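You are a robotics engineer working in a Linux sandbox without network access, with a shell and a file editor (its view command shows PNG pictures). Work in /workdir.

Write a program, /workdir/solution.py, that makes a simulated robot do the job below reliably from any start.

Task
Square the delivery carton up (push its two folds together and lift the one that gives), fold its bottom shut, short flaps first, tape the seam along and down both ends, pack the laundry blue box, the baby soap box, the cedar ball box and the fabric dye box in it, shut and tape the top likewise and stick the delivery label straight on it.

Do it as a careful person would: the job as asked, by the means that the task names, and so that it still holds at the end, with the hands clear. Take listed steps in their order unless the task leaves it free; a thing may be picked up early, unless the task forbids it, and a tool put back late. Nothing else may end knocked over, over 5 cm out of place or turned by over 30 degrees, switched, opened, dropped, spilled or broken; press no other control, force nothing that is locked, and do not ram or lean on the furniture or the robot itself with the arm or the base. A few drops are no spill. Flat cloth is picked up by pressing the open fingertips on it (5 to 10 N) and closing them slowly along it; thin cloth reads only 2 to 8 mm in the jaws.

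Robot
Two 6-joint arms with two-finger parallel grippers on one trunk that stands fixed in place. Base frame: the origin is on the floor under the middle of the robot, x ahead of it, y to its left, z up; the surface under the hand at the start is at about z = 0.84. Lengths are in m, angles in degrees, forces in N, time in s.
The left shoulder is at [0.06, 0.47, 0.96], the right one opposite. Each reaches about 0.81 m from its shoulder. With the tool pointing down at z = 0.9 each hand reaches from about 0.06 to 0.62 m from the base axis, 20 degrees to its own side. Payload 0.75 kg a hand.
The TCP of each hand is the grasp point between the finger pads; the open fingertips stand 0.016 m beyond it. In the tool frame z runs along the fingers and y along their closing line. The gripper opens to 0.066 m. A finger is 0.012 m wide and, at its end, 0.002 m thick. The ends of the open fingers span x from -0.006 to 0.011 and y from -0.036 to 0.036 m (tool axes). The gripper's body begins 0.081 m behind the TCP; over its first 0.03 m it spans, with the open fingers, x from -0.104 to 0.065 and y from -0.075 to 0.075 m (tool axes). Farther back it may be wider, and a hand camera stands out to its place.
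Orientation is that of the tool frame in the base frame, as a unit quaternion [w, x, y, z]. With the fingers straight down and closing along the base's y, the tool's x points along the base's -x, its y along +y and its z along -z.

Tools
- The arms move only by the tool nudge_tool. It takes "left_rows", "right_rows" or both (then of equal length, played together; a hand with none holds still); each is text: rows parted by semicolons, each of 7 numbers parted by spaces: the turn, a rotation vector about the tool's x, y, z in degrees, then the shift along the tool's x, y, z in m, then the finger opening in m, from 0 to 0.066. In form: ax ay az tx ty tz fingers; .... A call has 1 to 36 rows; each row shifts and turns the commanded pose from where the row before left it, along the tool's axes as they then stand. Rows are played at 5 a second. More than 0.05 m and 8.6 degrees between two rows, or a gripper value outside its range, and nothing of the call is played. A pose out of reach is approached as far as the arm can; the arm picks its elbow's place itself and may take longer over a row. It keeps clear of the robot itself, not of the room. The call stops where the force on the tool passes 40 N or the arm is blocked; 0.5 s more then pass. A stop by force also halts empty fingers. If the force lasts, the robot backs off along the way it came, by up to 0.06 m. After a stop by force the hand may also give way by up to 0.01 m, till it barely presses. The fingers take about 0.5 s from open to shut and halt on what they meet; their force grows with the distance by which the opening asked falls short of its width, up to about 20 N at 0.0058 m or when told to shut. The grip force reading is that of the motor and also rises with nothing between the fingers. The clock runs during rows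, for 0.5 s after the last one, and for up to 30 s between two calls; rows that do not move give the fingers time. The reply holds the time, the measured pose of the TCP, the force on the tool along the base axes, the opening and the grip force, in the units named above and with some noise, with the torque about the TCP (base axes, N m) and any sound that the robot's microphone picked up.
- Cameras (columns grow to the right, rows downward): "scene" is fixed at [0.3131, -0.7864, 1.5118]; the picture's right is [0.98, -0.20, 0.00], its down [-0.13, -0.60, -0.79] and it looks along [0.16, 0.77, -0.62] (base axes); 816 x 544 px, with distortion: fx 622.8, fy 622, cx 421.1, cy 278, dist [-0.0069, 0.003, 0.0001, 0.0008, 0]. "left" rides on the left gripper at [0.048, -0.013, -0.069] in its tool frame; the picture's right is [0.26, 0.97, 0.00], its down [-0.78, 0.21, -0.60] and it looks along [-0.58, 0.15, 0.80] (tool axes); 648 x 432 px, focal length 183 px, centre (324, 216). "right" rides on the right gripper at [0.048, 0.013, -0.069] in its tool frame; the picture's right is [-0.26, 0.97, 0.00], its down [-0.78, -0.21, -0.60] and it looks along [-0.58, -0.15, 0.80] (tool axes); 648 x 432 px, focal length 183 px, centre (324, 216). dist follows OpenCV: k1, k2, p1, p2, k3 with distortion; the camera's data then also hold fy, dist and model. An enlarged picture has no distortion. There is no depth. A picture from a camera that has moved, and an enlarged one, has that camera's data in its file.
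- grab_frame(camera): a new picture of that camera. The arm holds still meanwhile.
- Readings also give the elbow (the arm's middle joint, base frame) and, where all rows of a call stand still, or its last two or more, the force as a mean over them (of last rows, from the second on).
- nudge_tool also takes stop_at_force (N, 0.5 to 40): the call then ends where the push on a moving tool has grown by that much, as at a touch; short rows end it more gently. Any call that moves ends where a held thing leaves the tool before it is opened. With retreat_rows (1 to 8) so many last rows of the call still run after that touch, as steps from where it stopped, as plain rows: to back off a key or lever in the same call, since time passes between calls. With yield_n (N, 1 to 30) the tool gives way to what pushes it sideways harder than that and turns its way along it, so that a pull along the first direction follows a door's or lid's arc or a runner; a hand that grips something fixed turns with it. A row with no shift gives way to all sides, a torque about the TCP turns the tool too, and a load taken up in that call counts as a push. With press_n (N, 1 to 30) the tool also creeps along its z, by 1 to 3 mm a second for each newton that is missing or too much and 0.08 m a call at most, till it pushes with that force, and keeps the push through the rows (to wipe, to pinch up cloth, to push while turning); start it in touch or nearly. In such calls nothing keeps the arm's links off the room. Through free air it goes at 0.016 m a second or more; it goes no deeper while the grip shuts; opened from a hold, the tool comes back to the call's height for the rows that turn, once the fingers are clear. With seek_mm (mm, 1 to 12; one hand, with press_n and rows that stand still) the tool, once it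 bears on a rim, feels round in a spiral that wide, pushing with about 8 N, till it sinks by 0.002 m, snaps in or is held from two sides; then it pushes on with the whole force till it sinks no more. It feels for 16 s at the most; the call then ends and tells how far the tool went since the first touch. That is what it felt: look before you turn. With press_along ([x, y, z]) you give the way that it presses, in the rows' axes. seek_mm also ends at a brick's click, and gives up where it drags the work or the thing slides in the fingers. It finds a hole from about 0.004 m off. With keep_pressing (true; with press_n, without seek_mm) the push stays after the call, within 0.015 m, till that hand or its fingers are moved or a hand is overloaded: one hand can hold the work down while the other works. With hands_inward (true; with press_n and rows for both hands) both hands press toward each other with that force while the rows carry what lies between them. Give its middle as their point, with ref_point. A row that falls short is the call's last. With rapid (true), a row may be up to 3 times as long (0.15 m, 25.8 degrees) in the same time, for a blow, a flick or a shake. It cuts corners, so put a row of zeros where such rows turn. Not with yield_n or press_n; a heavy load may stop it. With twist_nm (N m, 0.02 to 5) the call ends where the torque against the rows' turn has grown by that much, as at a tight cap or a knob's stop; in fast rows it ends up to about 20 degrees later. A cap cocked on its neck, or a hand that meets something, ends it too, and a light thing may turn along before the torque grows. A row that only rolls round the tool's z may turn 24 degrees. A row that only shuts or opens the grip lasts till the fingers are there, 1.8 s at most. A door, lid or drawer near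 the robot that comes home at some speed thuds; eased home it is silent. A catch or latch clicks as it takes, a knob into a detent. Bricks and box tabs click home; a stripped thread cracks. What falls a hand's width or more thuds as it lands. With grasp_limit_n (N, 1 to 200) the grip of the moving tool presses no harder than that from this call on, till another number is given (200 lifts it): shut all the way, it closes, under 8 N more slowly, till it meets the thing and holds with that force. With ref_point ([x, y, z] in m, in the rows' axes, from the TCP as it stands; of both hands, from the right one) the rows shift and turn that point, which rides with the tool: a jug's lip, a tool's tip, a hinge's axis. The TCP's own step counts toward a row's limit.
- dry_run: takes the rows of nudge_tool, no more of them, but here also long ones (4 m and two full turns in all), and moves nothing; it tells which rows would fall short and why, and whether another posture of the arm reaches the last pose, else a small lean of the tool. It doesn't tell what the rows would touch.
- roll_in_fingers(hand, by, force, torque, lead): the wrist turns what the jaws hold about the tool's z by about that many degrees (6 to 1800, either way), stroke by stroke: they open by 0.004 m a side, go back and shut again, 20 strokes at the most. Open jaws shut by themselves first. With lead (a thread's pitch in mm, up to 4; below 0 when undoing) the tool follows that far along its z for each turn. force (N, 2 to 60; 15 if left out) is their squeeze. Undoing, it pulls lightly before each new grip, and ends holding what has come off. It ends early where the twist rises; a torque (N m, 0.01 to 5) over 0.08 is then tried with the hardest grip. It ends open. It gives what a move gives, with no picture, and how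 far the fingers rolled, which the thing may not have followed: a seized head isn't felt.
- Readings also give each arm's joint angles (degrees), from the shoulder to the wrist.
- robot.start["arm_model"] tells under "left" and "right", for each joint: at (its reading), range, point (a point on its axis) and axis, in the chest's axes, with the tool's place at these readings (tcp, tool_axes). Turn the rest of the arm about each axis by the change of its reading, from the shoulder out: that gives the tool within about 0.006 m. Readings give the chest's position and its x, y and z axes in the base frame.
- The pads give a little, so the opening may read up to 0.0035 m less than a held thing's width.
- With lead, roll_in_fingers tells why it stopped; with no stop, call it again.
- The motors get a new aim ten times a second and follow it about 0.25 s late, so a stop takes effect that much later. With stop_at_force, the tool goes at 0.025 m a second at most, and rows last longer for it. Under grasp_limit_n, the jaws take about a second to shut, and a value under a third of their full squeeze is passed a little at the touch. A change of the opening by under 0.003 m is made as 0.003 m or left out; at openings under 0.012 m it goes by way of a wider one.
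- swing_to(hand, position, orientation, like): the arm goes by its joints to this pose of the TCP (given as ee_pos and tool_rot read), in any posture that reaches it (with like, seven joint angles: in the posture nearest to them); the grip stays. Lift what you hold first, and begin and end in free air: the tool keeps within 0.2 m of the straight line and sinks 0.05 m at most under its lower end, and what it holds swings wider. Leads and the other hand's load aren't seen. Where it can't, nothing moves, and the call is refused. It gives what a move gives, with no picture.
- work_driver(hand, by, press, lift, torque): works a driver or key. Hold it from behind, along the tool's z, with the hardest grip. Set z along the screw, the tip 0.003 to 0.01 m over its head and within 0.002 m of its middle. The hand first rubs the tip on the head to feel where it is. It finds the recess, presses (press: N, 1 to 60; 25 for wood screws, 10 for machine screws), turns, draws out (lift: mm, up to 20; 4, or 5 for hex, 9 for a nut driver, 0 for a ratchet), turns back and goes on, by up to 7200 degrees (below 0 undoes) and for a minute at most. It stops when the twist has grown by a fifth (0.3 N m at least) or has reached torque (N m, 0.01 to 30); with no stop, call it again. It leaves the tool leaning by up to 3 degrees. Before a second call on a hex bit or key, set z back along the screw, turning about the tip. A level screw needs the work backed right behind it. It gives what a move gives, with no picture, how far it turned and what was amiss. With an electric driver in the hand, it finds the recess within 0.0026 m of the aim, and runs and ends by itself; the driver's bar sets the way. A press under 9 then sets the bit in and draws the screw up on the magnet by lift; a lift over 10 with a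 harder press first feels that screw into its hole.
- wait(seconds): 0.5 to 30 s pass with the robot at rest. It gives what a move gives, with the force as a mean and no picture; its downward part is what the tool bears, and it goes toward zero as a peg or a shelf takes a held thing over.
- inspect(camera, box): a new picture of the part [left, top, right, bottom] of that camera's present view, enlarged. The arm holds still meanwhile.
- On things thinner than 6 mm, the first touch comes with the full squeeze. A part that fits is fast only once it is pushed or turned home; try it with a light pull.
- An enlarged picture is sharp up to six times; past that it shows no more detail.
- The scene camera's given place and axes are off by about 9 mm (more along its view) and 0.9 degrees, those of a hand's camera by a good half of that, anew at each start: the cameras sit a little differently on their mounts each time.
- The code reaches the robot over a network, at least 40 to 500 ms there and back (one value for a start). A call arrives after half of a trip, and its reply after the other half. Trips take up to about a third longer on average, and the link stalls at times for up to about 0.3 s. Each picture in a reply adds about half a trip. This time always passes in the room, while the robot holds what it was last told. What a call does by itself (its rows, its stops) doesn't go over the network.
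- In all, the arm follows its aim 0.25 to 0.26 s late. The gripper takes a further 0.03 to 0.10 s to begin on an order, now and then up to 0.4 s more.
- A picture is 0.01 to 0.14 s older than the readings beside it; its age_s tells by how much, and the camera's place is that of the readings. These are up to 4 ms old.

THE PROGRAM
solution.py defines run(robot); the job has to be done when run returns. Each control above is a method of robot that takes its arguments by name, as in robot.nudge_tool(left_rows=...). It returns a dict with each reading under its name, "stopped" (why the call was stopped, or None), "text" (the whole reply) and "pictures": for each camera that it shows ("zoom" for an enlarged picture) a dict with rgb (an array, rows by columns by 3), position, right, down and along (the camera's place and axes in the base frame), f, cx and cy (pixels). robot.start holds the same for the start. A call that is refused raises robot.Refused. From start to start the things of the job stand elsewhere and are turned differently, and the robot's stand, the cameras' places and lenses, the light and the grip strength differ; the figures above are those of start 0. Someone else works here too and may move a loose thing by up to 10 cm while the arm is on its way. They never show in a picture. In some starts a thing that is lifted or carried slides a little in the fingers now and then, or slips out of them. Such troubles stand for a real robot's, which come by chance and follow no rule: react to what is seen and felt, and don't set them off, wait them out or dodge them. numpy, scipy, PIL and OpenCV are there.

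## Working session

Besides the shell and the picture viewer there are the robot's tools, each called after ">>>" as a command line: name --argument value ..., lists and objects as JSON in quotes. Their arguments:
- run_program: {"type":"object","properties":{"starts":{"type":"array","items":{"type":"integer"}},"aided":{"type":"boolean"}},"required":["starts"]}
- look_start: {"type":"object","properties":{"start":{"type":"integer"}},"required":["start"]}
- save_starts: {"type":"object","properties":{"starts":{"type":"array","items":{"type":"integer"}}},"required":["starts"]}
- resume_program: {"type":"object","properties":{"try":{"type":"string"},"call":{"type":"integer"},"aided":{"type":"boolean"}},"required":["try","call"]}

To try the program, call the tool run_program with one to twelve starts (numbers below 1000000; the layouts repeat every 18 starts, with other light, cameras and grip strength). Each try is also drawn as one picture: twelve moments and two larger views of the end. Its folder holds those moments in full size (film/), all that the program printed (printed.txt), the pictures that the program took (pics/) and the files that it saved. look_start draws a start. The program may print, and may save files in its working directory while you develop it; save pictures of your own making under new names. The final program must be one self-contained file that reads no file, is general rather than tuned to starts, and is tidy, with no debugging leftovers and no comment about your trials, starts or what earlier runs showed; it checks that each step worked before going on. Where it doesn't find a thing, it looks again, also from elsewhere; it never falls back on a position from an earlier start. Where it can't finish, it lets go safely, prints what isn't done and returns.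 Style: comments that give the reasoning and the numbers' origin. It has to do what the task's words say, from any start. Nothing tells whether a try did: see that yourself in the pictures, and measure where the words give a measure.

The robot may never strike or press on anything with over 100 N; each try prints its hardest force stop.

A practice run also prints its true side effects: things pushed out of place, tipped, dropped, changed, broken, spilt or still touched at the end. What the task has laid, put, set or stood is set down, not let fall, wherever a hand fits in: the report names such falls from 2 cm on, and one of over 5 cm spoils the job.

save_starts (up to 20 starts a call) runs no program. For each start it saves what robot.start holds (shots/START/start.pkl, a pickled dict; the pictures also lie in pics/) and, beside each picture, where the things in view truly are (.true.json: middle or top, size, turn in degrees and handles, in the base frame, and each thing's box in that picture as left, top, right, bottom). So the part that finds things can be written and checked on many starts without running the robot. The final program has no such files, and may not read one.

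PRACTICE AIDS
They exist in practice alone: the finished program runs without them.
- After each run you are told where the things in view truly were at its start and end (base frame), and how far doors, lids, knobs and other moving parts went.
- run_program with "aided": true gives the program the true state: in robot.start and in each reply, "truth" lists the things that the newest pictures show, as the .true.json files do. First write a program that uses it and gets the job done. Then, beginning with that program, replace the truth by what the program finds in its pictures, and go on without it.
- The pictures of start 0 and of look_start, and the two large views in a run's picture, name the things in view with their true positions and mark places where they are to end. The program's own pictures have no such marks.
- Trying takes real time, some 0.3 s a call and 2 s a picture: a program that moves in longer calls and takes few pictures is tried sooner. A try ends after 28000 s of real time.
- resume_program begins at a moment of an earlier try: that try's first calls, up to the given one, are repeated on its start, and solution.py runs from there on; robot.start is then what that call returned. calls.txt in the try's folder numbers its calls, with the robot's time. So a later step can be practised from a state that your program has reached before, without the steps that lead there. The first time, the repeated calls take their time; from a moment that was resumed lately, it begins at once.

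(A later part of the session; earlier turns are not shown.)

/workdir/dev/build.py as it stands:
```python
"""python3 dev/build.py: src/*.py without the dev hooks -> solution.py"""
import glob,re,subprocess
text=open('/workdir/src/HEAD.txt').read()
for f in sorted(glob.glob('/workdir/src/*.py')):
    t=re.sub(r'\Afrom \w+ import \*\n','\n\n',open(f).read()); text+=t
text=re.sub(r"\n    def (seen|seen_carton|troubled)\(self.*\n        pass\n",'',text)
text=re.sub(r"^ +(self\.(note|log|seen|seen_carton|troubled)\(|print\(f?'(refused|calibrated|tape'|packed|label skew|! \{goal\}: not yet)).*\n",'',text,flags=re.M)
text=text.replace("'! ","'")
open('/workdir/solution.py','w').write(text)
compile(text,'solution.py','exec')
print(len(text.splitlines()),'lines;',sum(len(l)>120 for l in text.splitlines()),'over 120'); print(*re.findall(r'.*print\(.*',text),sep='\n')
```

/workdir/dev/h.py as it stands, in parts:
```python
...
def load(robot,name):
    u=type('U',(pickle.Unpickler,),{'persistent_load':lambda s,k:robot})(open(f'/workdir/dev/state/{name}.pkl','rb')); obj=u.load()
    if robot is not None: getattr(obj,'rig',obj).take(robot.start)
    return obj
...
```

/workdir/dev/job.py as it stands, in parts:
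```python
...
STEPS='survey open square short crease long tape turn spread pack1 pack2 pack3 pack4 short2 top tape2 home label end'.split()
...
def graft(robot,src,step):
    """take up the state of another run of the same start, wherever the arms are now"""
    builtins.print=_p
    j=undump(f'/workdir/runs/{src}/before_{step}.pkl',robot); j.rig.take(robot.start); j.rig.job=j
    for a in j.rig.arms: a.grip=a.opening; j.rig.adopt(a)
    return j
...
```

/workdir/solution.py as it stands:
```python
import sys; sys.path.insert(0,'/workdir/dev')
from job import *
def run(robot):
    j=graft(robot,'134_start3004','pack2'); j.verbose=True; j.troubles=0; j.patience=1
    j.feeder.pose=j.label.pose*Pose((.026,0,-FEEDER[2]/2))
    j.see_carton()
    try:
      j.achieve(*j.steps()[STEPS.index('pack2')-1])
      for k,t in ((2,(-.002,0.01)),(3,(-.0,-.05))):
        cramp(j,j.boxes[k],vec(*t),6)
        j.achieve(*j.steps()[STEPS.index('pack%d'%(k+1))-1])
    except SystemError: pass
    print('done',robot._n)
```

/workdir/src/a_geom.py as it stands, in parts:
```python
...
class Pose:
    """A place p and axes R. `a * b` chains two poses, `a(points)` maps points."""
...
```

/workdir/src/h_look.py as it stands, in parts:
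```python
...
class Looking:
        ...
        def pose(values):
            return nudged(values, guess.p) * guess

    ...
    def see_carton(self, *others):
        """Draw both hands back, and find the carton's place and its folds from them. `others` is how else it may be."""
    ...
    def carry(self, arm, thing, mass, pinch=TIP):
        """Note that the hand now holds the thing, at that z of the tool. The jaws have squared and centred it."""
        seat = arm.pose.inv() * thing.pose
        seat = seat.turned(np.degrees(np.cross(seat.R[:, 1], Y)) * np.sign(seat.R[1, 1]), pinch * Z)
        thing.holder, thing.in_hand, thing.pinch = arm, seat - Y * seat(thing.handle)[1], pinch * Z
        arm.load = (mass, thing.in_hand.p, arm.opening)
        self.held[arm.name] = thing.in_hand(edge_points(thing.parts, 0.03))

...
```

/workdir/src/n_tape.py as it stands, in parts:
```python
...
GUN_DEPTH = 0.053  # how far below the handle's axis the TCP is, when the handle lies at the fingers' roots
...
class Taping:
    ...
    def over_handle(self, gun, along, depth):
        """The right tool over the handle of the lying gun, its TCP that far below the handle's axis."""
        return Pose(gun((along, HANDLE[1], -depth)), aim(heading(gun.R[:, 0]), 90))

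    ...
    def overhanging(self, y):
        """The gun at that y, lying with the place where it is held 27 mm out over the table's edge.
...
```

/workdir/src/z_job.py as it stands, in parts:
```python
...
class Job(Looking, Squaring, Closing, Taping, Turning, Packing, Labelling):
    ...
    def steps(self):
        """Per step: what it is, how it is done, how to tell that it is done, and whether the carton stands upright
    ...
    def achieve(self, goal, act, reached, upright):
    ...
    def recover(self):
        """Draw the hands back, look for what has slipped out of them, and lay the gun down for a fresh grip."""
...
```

```bash
cd /workdir; cat runs/136_start3005/solution.py; cat runs/136_start3005/log.txt | head -20; sed -n 1,175p src/n_tape.py
```

```text
import sys; sys.path.insert(0,'/workdir/dev')
from job import *
def run(robot):
    j=graft(robot,'134_start3005','tape'); rig,R=j.rig,j.right; g=j.gun; R.grip=0.
    j.gun_home=g.pose; g.pose=j.overhanging(g.pose.p[1])
    deep=j.over_handle(g.pose,HANDLE[0],GUN_DEPTH); now=R.pose; R.pose=deep; j.carry(R,g,.2,-GUN_DEPTH); R.pose=now
    print('opening',R.opening); j.show_gun(); dump(j,'before_x.pkl',rig)
    low=j.overhanging(g.pose.p[1])*g.in_hand.inv(); print(low.p,low.R[:,2],[q.round() for z in (0,.025,.09) for q in R.postures(low+z*Z)])
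    q=R.posture(low+.09*Z,FROM_ABOVE); print(q is not None and gap_to(R,q,j.blocks(),j.held['right']))
opening 0.0152
[5] see gun held 0.63 roller err [-4 1 -5] piv 17.5 true 18.5 [-68 16 -14]
[0.246 -0.52 0.844] [0.3 0.043 -0.953] [array([-25., -23., 161., 20., 29., -42.]), array([-25., -23., 161., -160., -29., 138.]), array([-25., -29., 158., 16., 37., -36.]), array([-25., -29., 158., -164., -37., 144.]), array([-25., -39., 149., 12., 55., -30.]), array([-25., -39., 149., -168., -55., 150.])]
0.06
from m_close import *
# ---------------------------------------------------------------- taping

TAIL = LID - 0.052  # the roller goes this far down the end walls; the tape then reaches 60 mm down
LANES = -0.002, -0.01  # where the roller runs, from the seam toward the robot
FROM_ABOVE = vec(0, 0, 90, 0, 90, 0)  # the right arm's posture over the lying gun
GUN_DEPTH = 0.053  # how far below the handle's axis the TCP is, when the handle lies at the fingers' roots


def gun_at(roller, seam, lean):
    """The gun with its roller at a point, for taping toward the heading `seam`; at lean 0 its handle is upright."""
    ahead = rot_z(seam) @ X
    x, y = -cosd(lean) * Z - sind(lean) * ahead, sind(lean) * Z - cosd(lean) * ahead
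    R = np.column_stack([x, y, np.cross(x, y)])
    return Pose(roller - R @ ROLLER, R)


def twisted(gun, force, give):
    """The gun turned about the grip by `give` degrees per N m of its own weight and of a force on its roller."""
    grip, axis = gun(HANDLE), gun.R[:, 2]
    torque = np.cross(gun(ROLLER) - grip, force) + np.cross(gun((0.02, 0, 0)) - grip, -1.7 * Z)
    return gun.turned(give * axis * (axis @ torque), grip)


def tape_contrast(views, carton, side):
    """How much redder than the card beside it the seam shows, every 4 mm: on the lid (side 0) or down an end wall.

    In log(red/green), tape differs from card by 0.08 in deep shade and by 0.2 in the light."""
    spots = ([(side * END, LID - drop) for drop in np.arange(0.008, 0.053, 0.004)] if side
             else [(x, LID) for x in np.arange(0.008 - END, END - 0.007, 0.004)])
    across = np.outer((0.008, 0.012, 0.016, 0.036, 0.044, 0.052), (-1, 1)).ravel()  # the tape is 48 mm wide
    points = carton.pose([[(x, y, z) for y in across] for x, z in spots])
    normal = carton.pose.R @ (side * X if side else Z)
    contrast, sharpness = np.zeros((2, len(views), len(spots)))
    for index, view in enumerate(views):
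        if unit(view.pose.p - points[0, 0]) @ normal > 0.3:
            pixels = view.pixels(points)
            rgb = view.sample(pixels)
            tint = np.log(rgb + 4) @ vec(1, -1, 0)
            usable = view.sees(points.reshape(-1, 3)).reshape(tint.shape).all(1) & (rgb[:, 0, 1] < 0.96 * view.ceiling)
            contrast[index] = np.median(tint[:, :6], 1) - np.median(tint[:, 6:], 1)
            sharpness[index] = np.linalg.norm(np.gradient(pixels[:, 0], axis=0), axis=1) * usable
    # Glare may hide the tape from one camera; a blurred view may hide a gap.
    return np.where(sharpness > sharpness.max(0) / 2, contrast, -1).max(0)[sharpness.any(0)]


class Taping:
    """Takes the tape gun, tapes the seam that faces up, and lays the gun down."""

    def over_handle(self, gun, along, depth):
        """The right tool over the handle of the lying gun, its TCP that far below the handle's axis."""
        return Pose(gun((along, HANDLE[1], -depth)), aim(heading(gun.R[:, 0]), 90))

    def reach_for_gun(self, along, depth, above, opening):
        """Bring the right hand over the lying gun's handle, and see from there that it has not been moved."""
        for _ in range(4):
            self.travel(self.right, self.over_handle(self.gun.pose, along, depth) + above * Z, opening, FROM_ABOVE)
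            if self.stays(self.gun, self.right, 0.006, 0.4):  # the red handle hardly shows against a red floor
                self.gun_home = self.gun_home or self.gun.pose
                return self.over_handle(self.gun.pose, along, depth)
            self.see(self.gun, self.right, 0.3, 75)
        raise Trouble('the tape gun does not stay where it was seen')

    def slide_gun(self, goal):
        """Take the lying gun's handle between the fingertips and slide it over its board."""
        rig, right = self.rig, self.right
        start, end = self.reach_for_gun(-0.052, 0.004, 0.08, OPEN), self.over_handle(goal, -0.052, 0.004)
        rig.move({right: start + 0.035 * Z}, speed=0.08)
        rig.settle(right)
        rig.move({right: start}, speed=0.06)
        rig.settle(right)
        rig.move({right: 0.0}, hold=2)
        rig.move({right: end}, speed=0.06)
        rig.move({right: [0.05, end + 0.07 * Z]})
        self.gun.pose = goal
        self.see(self.gun, right, 0.3, 75)

    def overhanging(self, y):
        """The gun at that y, lying with the place where it is held 27 mm out over the table's edge.

        Where its handle would then touch the right arm's foot, it lies up to 45 mm to one side."""
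        point = vec(self.table_edge - y * sind(self.table_slant) - 0.027 - HANDLE[0], y, 0)
        ahead, aside, _ = point + HANDLE_END - self.right.shoulder
        lacking = math.sqrt(max((FOOT + 0.014) ** 2 - ahead ** 2, 0)) - abs(aside)
        point += Y * math.copysign(np.clip(lacking, 0, 0.045), aside)
        return Pose(point + Z * (self.support(point + ROLL) + self.gun.size[2] / 2))

    def take_gun(self):
        """Between the fingertips the gun would swing down. So its handle is drawn out over the table's edge and
        taken at the fingers' roots, where it lies against the hand."""
        rig, right, gun = self.rig, self.right, self.gun
        self.see(gun, right, 0.3, 75)
        for _ in range(3):
            goal = self.overhanging(gun.pose.p[1])
            if abs(gun.pose(HANDLE)[0] - goal(HANDLE)[0]) < 0.008 and abs(heading(gun.pose.R[:, 0])) < 12:
                break
            self.slide_gun(goal)
        deep = self.reach_for_gun(HANDLE[0], GUN_DEPTH, 0.125, OPEN)
        rig.move({right: (deep + 0.03 * Z, 0.05)}, speed=0.08)
        rig.settle(right)
        rig.move({right: deep}, speed=0.04)
        rig.settle(right, tries=1)
        rig.move({right: 0.0}, hold=3)
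        if not 0.007 < right.opening < 0.017:
            raise Trouble("the gun's handle is not between the fingers' roots")
        self.carry(right, gun, 0.2, -GUN_DEPTH)
        rig.move({right: deep + 0.12 * Z}, speed=0.06)
        self.show_gun()
        self.check_gun()

    def show_gun(self):
        """The gun can slide and swing in the plane of the jaws, which the left camera sees from the side.

        Once it has slid, its nose hangs up to 0.1 m lower, and has to clear the carton all the same."""
        height = 1.2 if self.gun_has_slid() else 1.13
        self.travel(self.right, Pose(self.carton.pose.p * (0, 1, 0) + (0.27, -0.13, height), aim(0, 90)))
        self.watch(self.left, (self.right.pose * self.gun.in_hand).p, 0.26, -15, 5)
        self.see_held(self.gun, self.shots('left', 'scene'))

    def find_gun(self):
        """Look for the gun under the place where it left the hand."""
        gun = self.gun
        height = self.support(gun.pose(ROLL)) + gun.size[2] / 2
        gun.pose = Pose(vec(*gun.pose.p[:2], height), rot_z(heading(gun.pose.R[:, 0])))
        self.see(gun, self.right, 0.3, 75)

    def gun_has_slid(self):
        """The fingers toe in, so the jaws are forced open as the handle slides toward their tips."""
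        return self.right.opening > self.right.load[2] + 0.002 or abs(self.gun.in_hand.R[2, 0]) > sind(9)

    def check_gun(self):
        if self.gun_has_slid():
            raise Trouble('the gun has slid in the jaws')

    def gun_has_shifted(self):
        """Over the carton the cameras see the gun to about 5 mm only, so just a larger change is believed."""
        before = self.gun.in_hand
        self.see_held(self.gun, self.track_carton())
        if norm(self.gun.in_hand(ROLLER) - before(ROLLER)) < 0.009:
            self.gun.in_hand = before
        return self.gun.in_hand is not before

    def lay_gun(self, y):
        self.set_down(self.gun, self.overhanging(y), 0.05, FROM_ABOVE)

    def put_gun_back(self):
        if not self.gun.holder and abs(self.gun.pose.p[1] - self.gun_home.p[1]) > 0.06:
            self.take_gun()  # it cannot be slid up onto its board
        if self.gun.holder:
            self.lay_gun(self.gun_home.p[1])
        self.slide_gun(self.gun_home)

    def is_gun_back(self):
        return np.abs(self.gun.blocks() - self.gun_home(self.gun.parts)).max() < 0.025

    def hold_lid(self, along):
        """The left fingers come down astride the seam and hold both long flaps shut."""
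        carton, rig, left = self.carton, self.rig, self.left

        def at(angle, dip):
            point = carton.flap(NEAR, angle)((along, 0.056, CARD / 2))
            _, half, z = carton.pose.inv()(point)
            pose = tip(carton.pose((along, 0, z + 0.004)), aim(carton.seam - 180, dip))
            return left.pressing(pose, -Z * np.interp(angle, (52, 90), (0, 19))), min(OPEN, max(2 * half - 0.004, 0.03))

        dip = next((dip for dip in range(50, 30, -4) if left.stretch(at(45, dip)[0] + 0.025 * Z) < REACH), 30)
        self.travel(left, at(45, dip)[0] + 0.025 * Z, OPEN)
        self.carton_stays()
        rig.settle(left)
        rig.move({left: [at(angle, dip) for angle in sweep(50, 90)]}, speed=0.06, hold=1)
        if carton.pose.inv()(left.pose.ahead(TIP).p)[2] > LID + 0.014:
            raise Trouble('the long flaps do not shut')
        carton.flaps[TOP] = 90

    def roller(self, x, z, facing, lean, force):
```

```bash
cd /workdir; cat > solution.py <<'E'
import sys; sys.path.insert(0,'/workdir/dev')
from job import *
def run(robot):
    j=graft(robot,'134_start3005','tape'); rig,R=j.rig,j.right; g=j.gun; R.grip=0.; j.verbose=True; j.patience=2
    j.feeder.pose=j.label.pose*Pose((.026,0,-FEEDER[2]/2))
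    j.gun_home=j.gun_home or g.pose; g.pose=j.overhanging(g.pose.p[1])
    deep=j.over_handle(g.pose,HANDLE[0],GUN_DEPTH); now=R.pose; R.pose=deep; j.carry(R,g,.2,-GUN_DEPTH); R.pose=now
    R.load=(.2,R.load[1],.012)
    print('opening',R.opening)
    try:
        j.recover(); print('laid',robot._n)
        j.see_carton()
        j.achieve(*j.steps()[STEPS.index('tape')-1])
    except SystemError: pass
    print('done',robot._n)
E
sed -n 175,368p src/n_tape.py
```

```text
    def roller(self, x, z, facing, lean, force):
        """The right tool's pose with the roller pressing on the carton at (x, z) of its seam's plane.

        `facing` is the surface's direction: -90 the right wall, 0 the lid, 90 the left wall. The gun twists about
        the grip by 8 degrees per N m, wrist and pads together, and the arm gives by 1 mm for 0.8 N."""
        carton = self.carton
        normal = carton.pose.R @ vec(sind(facing), 0, cosd(facing))
        gun = gun_at(carton.pose((x, self.lane, z)) + normal * ROLLER_RADIUS, carton.seam, lean)
        pose = twisted(gun, normal * force, -8) * self.gun.in_hand.inv() - normal * force / 800
        if facing > 0:  # each degree of skew spares the arm 5 mm of its reach
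            return pose.turned(np.clip((self.right.stretch(pose) - REACH + 0.025) / 0.005, 0, 9) * Z, gun(ROLLER))
        # Over the lid the wrist is bent backward. Where it would be nearly straight, its last joint would run into
        # its stop, so there the gun is skewed the other way.
        skewed = [pose.turned(-skew * Z, gun(ROLLER)) for skew in (range(22) if facing == 0 else ())]
        return next((at for at in skewed for q in self.right.postures(at) if q[4] < 0 and q[3] > 20 and q[5] < 155),
                    pose)

    def over_the_top(self, start, end):
        """Postures from one call of `roller` to another, across the place where the wrist is straight.

        Keeping the gun upright there would spin the forearm into its stop. So the forearm and the wrist go evenly
        from the one value to the other, and the gun may lean sideways meanwhile; its roller keeps to its way."""
        right, ahead = self.right, self.carton.pose.R[:, 0]
        first, last = (next((q for q in right.postures(self.roller(*station)) if q[4] * side > 0), None)
                       for station, side in ((start, 1), (end, -1)))
        if first is None or last is None:
            raise Trouble('the gun cannot be brought round the first edge')
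        point, postures = self.gun.in_hand(ROLLER), []
        for share in np.linspace(0, 1, 14):
            wanted, q = self.roller(*(vec(*start) + share * (vec(*end) - start))), first + share * (last - first)

            def miss(change):
                pose = right.forward(q + np.insert(change, 3, (0, 0)))
                spin = turn_of(pose.R @ wanted.R.T)
                clear = unit(Z - ahead) * 0.025 * math.radians(norm(spin))  # a roller that leans dips one rim
                return [*(pose(point) - wanted(point) - clear) * 1000, spin @ np.cross(Z, ahead)]

            postures.append(q + np.insert(least_squares(miss, np.zeros(4)).x, 3, (0, 0)))
        return postures

    def roll(self, x, z, facing, lean, force, tries=4, speed=0.05):
        """Move the roller on to a place, steering it by the joints' readings.

        The force readings are all friction. How hard the roller presses shows in how far the soft arm is held
        back, and it goes deeper till that is right."""
        right, carton = self.right, self.carton
        normal = carton.pose.R @ vec(sind(facing), 0, cosd(facing))
        for _ in range(tries):
            self.rig.move({right: self.roller(x, z, facing, lean, force) + self.steer}, speed=speed)
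            is_at, sent_to = ((pose * self.gun.in_hand)(ROLLER) for pose in (right.pose, right.goal))
            miss = (carton.pose((x, self.lane, z)) + normal * ROLLER_RADIUS
                    - twisted(right.pose * self.gun.in_hand, normal * force, 3)(ROLLER))
            if norm(is_at - sent_to) > 0.028:
                raise Trouble('the roller is caught')
            if force:
                sunk = miss @ normal
                lever = np.cross(is_at - right.pose.p, normal) @ right.pose.R[:, 2]
                lacking = force * (1 / 800 + math.radians(4.9) * lever ** 2) - (is_at - sent_to) @ normal
                # Deeper than this the roller has slipped off the lid's edge, or is pushing the carton away.
                deepest = 0.008 if not facing and abs(x) > END - 0.02 else 0.014
                miss = miss - normal * (sunk + (lacking if sunk < deepest else 0))
            self.steer = np.clip(self.steer + 0.7 * miss, -0.02, 0.02)
            if norm(miss) < 0.003:
                break

    def press_tape(self, places, rips=1, again=None):
        """Roll over some places and listen: the tape rips off its roll for every 20 mm that stick.

        It sticks only within 15 mm of the seam, and the gun tends to creep toward the hand between the jaws. So if
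        too few rips are heard, the roller is lifted, and set on harder and in the other lane: at the same places,
        or at those given."""
        wanted, way, more = self.rig.heard['rip'] + rips, places, 0
        for tries_left in (2, 1, 0):
            try:
                for index, (*place, force) in enumerate(way):
                    self.roll(*place, force + more, *((2, 0.035) if index else (6, 0.025)))
                if self.rig.heard['rip'] >= wanted or not tries_left:
                    return
                more = 1.5
            except Stopped:  # far out, the push and the joints' friction together may read as 40 N
                if not tries_left:
                    raise
                more = -1
            self.lift_roller(*way[-1])
            self.lane = LANES[0] if self.gun_has_shifted() else sum(LANES) - self.lane
            way = again or places
            self.lift_roller(*way[0])

    def tape_along(self, places):
        """Roll on in steps of 10 mm. A rip comes with every second one, and is overdue at the third."""
        silent = []
        for place in places:
            heard, silent = self.rig.heard['rip'], silent + [place]
            self.press_tape([place], len(silent) == 3, silent)
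            if self.rig.heard['rip'] > heard or len(silent) == 3:
                silent = []

    def lift_roller(self, x, z, facing, lean, _):
        self.roll(x + 0.006 * sind(facing), z + 0.006 * cosd(facing), facing, lean, 0, tries=2)

    def tape(self, aside):
        """One strip up the right wall, along the seam and down the left wall; the gun is then laid at y = aside."""
        self.take_gun()
        self.hold_lid(0.072)
        self.in_one_piece = False
        self.tape_first_wall()
        # The tails of the two seams overlap. There the tape may catch on the other one and be cut, which does no harm.
        snaps = self.rig.heard['snap']
        self.tape_lid()
        self.tape_last_wall()
        in_one_piece = self.rig.heard['snap'] == snaps
        self.tape_tail()
        self.strips, self.in_one_piece = self.strips + 1, in_one_piece
        self.cut_tape()
        self.lay_gun(aside)

    def is_taped(self):
        # A shut flap is seen to 11 degrees; a loose one rests below 65.
        if self.carton.flaps[TOP, [FAR, NEAR]].min() < 76:
            return False
        if not (self.in_one_piece and self.shows_tape()):
            if self.strips < 3:
                return False
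            print('! Even after three strips, the tape does not show everywhere.')
        self.strips = 0
        return True

    def tape_first_wall(self):
        self.lane = LANES[0]
        self.travel(self.right, self.roller(-END - 0.05, LID + 0.01, -90, -48, 0), like=vec(0, 0, 90, 90, 60, 110))
        self.check_gun()
        self.gun_has_shifted()
        self.roll(-END - 0.01, TAIL, -90, -55, 0)
        lower, tail, middle, upper, edge = [(-END, z, -90, -55, 6.5)
                                            for z in (TAIL - 0.008, TAIL, LID - 0.031, LID - 0.014, LID - 0.006)]
        self.press_tape([tail, middle], 2, [lower, middle])
        self.track_carton()  # the roller tips it by up to 3 degrees
        self.press_tape([upper], 1, [edge])

    def tape_lid(self):
        carton, rig, left, right = self.carton, self.rig, self.left, self.right
        heard, start, end = rig.heard['rip'], (-END - 0.002, LID, -70, -35, 0), (-END + 0.006, LID + 0.005, 0, 30, 0)
        rig.move({right: self.roller(*start)}, speed=0.06)
        rig.follow({right: self.over_the_top(start, end)})
        self.track_carton()  # if the tape's pull had tipped it, it has now dropped back
        self.roll(*end)
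        # It has to stick right at the first edge, or it is cut there. The long flaps end 7 mm short of the last one.
        places = [(x, LID, 0, np.interp(x, (-END, -0.03, END), (31, 12, 31)), 6)
                  for x in np.linspace(0.008 - END, END - 0.014, 22)]
        self.press_tape(places[:1], rig.heard['rip'] == heard)
        self.tape_along(places[1:9])
        # The tape holds the flaps now. The left hand makes way and holds the carton beside the tape,
        # because the tape's pull would tip it over.
        beside = self.beside_seam()
        rig.move({left: [left.pose + carton.pose.R @ vec(0.02, 0, 0.012), (beside + 0.02 * Z, 0.0)]}, speed=0.08)
        rig.settle(left)
        rig.move({left: [beside, left.pressing(beside, -14 * Z)]}, speed=0.05)
        self.track_carton()
        self.tape_along(places[9:])
        self.track_carton()

    def beside_seam(self):
        return tip(self.carton.pose((0.09, -0.064, LID + 0.005)), aim(self.carton.seam - 222, 21))

    def tape_last_wall(self):
        self.roll(END, LID + 0.005, 15, 50, 0, tries=1)
        self.roll(END + 0.004, LID + 0.003, 55, 75, 0, tries=1)
        # Set on any higher, the roller would climb back onto the edge.
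        places = [(END, LID - drop, 90, 85, 5.5) for drop in (0.022, 0.013, 0.032)]
        self.lift_roller(*places[0])
        self.press_tape(places, 2)

    def tape_tail(self):
        middle, tail, lower = [(END, LID - drop, 90, 85, 5.5) for drop in (0.032, 0.049, 0.055)]
        self.press_tape([tail], 1, [middle, lower])
        self.lift_roller(*tail)

    def cut_tape(self):
        """The blade cuts the tape once the gun is about 0.1 m from where it last stuck. Then the left hand lets go."""
        carton, rig, left, right = self.carton, self.rig, self.left, self.right
        off = self.roller(END, TAIL, 90, 85, 0)
        rig.move({right: [off + carton.pose.R @ vec(*step) for step in ((0.014, 0.025, 0.02), (0.018, 0.07, 0.135))]},
                 speed=0.08)
        beside = self.beside_seam()
        rig.move({left: [beside + 0.015 * Z, beside + carton.pose.R @ vec(0.05, -0.01, 0.04)]})

    def shows_tape(self):
        """Whether the tape shows along the seam and down both ends, without a gap."""
        carton = self.carton
        views = self.shots('left', 'right', 'scene')
        views.append(self.watch(self.right, carton.pose((-END, 0, LID - 0.03)), 0.24, 55, 30))
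        self.log('tape', views, carton, carton, None)
        print('tape', *[np.round(np.percentile(tape_contrast(views, carton, side), (0, 50)) * 100) for side in (-1, 0, 1) if len(tape_contrast(views, carton, side))])
        return all((tape_contrast(views, carton, side) < 0.045).sum() < 2 for side in (-1, 0, 1))
```

>>> resume_program --try "133_start3005" --call 246 --aided true

```text
start 3005: the program ran to its end; ended at 657 s after 154 calls; force stops 0; side effects: none; picture: runs/147_start3005/film.png
truly, at the start (base frame, m): laundry blue box middle [0.435, 0.2, 0.869], turned -90.0 degrees; delivery carton inside top [0.4, -0.115, 0.918], turned -90.0 degrees; baby soap box middle [0.435, 0.09, 0.868], turned -90.0 degrees; cedar ball box middle [0.35, 0.2, 0.87], turned -90.0 degrees; fabric dye box middle [0.35, 0.09, 0.867], turned -90.0 degrees; delivery label middle [0.56, 0.145, 0.926], turned -90.0 degrees; delivery carton front bottom flap middle [0.356, -0.115, 0.842], turned to 0.0 degrees (shut 90.0, open 0.0); delivery carton back bottom flap middle [0.356, -0.265, 0.851], turned to 0.0 degrees (shut 90.0, open 0.0); delivery carton left bottom flap middle [0.36, -0.08, 0.848], turned to 0.0 degrees (shut 90.0, open 0.0); delivery carton right bottom flap middle [0.36, -0.3, 0.844], turned to -0.0 degrees (shut 90.0, open 0.0); delivery carton back wall middle [0.445, -0.265, 0.851], turned to 178.0 degrees (shut 90.0, open 0.0); delivery carton left wall middle [0.445, -0.08, 0.848], turned to 2.0 degrees (shut 90.0, open 0.0); delivery carton right wall middle [0.445, -0.3, 0.844], turned to 2.0 degrees (shut 90.0, open 0.0); goods board middle [0.48, 0.145, 0.845], turned -90.0 degrees; delivery carton front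 top flap middle [0.534, -0.115, 0.842], turned to 0.0 degrees (shut 90.0, open 0.0); delivery carton left top flap middle [0.53, -0.08, 0.848], turned to 0.0 degrees (shut 90.0, open 0.0)
truly, at the end (base frame, m): delivery carton middle [0.456, -0.1, 0.966], turned 125.0 degrees; laundry blue box middle [0.435, 0.2, 0.869], turned -90.0 degrees; delivery carton inside top [0.393, -0.144, 1.011], turned 125.0 degrees; baby soap box middle [0.435, 0.09, 0.868], turned -90.0 degrees; cedar ball box middle [0.35, 0.2, 0.87], turned -90.0 degrees; fabric dye box middle [0.35, 0.09, 0.867], turned -90.0 degrees; delivery label middle [0.56, 0.145, 0.926], turned -90.0 degrees; delivery carton left bottom flap middle [0.434, -0.201, 1.012], turned to 91.5 degrees (shut 90.0, open 0.0); delivery carton left wall middle [0.455, -0.233, 0.966], turned to 87.4 degrees (shut 90.0, open 0.0); delivery carton right bottom flap middle [0.347, -0.082, 1.012], turned to 91.8 degrees (shut 90.0, open 0.0); delivery carton right wall middle [0.327, -0.05, 0.966], turned to 87.4 degrees (shut 90.0, open 0.0); delivery carton back bottom flap middle [0.357, -0.161, 1.017], turned to 90.2 degrees (shut 90.0, open 0.0); delivery carton left top flap middle [0.455, -0.233, 0.882], turned to -0.0 degrees (shut 90.0, open 0.0); delivery carton back wall middle [0.326, -0.183, 0.966], turned to 92.6 degrees (shut 90.0, open 0.0); delivery carton front bottom flap middle [0.424, -0.122, 1.017], turned to 90.3 degrees (shut 90.0, open 0.0); delivery carton right top flap middle [0.327, -0.05, 0.882], turned to -0.0 degrees (shut 90.0, open 0.0)
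truly, parts that move: delivery carton front bottom flap turns from 90 (shut) to 0 (open) degrees: 0 at the start, 0 to 90.4 on the way, 90.3 at the end; delivery carton back bottom flap turns from 90 (shut) to 0 (open) degrees: 0 at the start, 0 to 90.4 on the way, 90.2 at the end; delivery carton left bottom flap turns from 90 (shut) to 0 (open) degrees: 0 at the start, 0 to 91.6 on the way, 91.5 at the end; delivery carton right bottom flap turns from 90 (shut) to 0 (open) degrees: -0 at the start, -0 to 91.9 on the way, 91.8 at the end; delivery carton back wall turns from 90 (shut) to 0 (open) degrees: 178 at the start, 92.6 to 178 on the way, 92.6 at the end; delivery carton left wall turns from 90 (shut) to 0 (open) degrees: 2 at the start, 2 to 87.4 on the way, 87.4 at the end; delivery carton right wall turns from 90 (shut) to 0 (open) degrees: 2 at the start, 2 to 87.4 on the way, 87.4 at the end; delivery carton front top flap turns from 90 (shut) to 0 (open) degrees: 0 at the start, -0.5 to 0 on the way, -0 at the end
```

```bash
cd /workdir; grep -v "^ " runs/147_start3005/log.txt | head -40; python3 dev/build.py; python3 dev/lint.py; wc solution.py; cp solution.py dev/state/cand_148.py
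```

```text
opening 0.0152
[9] see gun held 0.70 roller err [-3 1 -3] piv 17.7 true 18.4 [-69 15 -14]
laid 13
[19] see carton 0.86 [383 -136 966] s 125 sh 92 [54 91 52 89] err [0.9 0.4 -0.6] 0.1 -0.4 [1 -1 -1 -3]
[39] see carton 0.88 [388 -145 966] s 125 sh 92 [55 91 51 89] err [0.5 0.1 -0.3] 0.0 -0.3 [2 -1 -2 -3]
[41] see gun 0.78 err [1.5 1.8 -0. ] yaw 0.7
[43] see gun 0.70 err [2.2 3.2 -0. ] yaw 0.5
[52] see gun held 0.66 roller err [-3 1 -1] piv 1.3 true 1.5 [-71 15 -51]
[56] see carton 0.90 [388 -144 966] s 125 sh 93 [53 91 52 89] err [0.3 1.7 -0.4] 0.2 0.5 [0 -1 -1 -3]
[62] see carton 0.91 [387 -147 965] s 125 sh 92 [90 90 88 90] err [-0.4 -0.8 -0.8] -0.3 -0.3 [0 -2 -3 -2]
[62] see gun held 0.48 roller err [-4 -4 -4] piv 1.3 true 1.3 [-68 19 -50]
[74] see carton 0.89 [387 -147 965] s 125 sh 92 [90 90 80 90] err [-0.3 -0.6 -1. ] -0.1 -0.4 [0 -2 -10 -2]
[80] see carton 0.93 [389 -148 966] s 125 sh 92 [91 90 90 90] err [1.2 -1.2 -0.4] -0.0 -0.9 [0 -2 -1 -2]
[99] see carton 0.94 [387 -143 966] s 124 sh 92 [92 90 91 90] err [1.2 -0.1 -0.1] -0.5 -0.9 [1 -2 0 -2]
[116] see carton 0.97 [387 -143 965] s 124 sh 92 [91 90 87 90] err [1.2 -0.3 -1.3] -0.3 -0.8 [0 -2 -4 -2]
refused right [15. -20. 127. 173. -15. -108.] [-20. -11. 146. 108. 29. -64.] it found no way there; nothing moved
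refused right [15. -20. 127. 173. -15. -108.] [-6. -14. 138. 134. 12. -82.] it found no way there; nothing moved
[150] see carton 0.93 [387 -144 966] s 125 sh 92 [89 90 87 90] err [0.8 -0.1 -0.3] -0.1 -0.2 [-1 -2 -3 -2]
tape [12. 15.] [18. 22.] [22. 23.]
done 155
2673 lines; 0 over 120
            print('Even after three strips, the tape does not show everywhere.')
            print(f'{goal}: {trouble}')
                print(f'get clear: {trouble}')
            print(f'Not everything is back in its place, because {trouble}.')
        print(f'Stopped, because {trouble}. Not done: {", ".join(step[0] for step in steps)}.')
        print(f'The arms are not folded up, because {trouble}.')
  2673  18046 141635 solution.py
```

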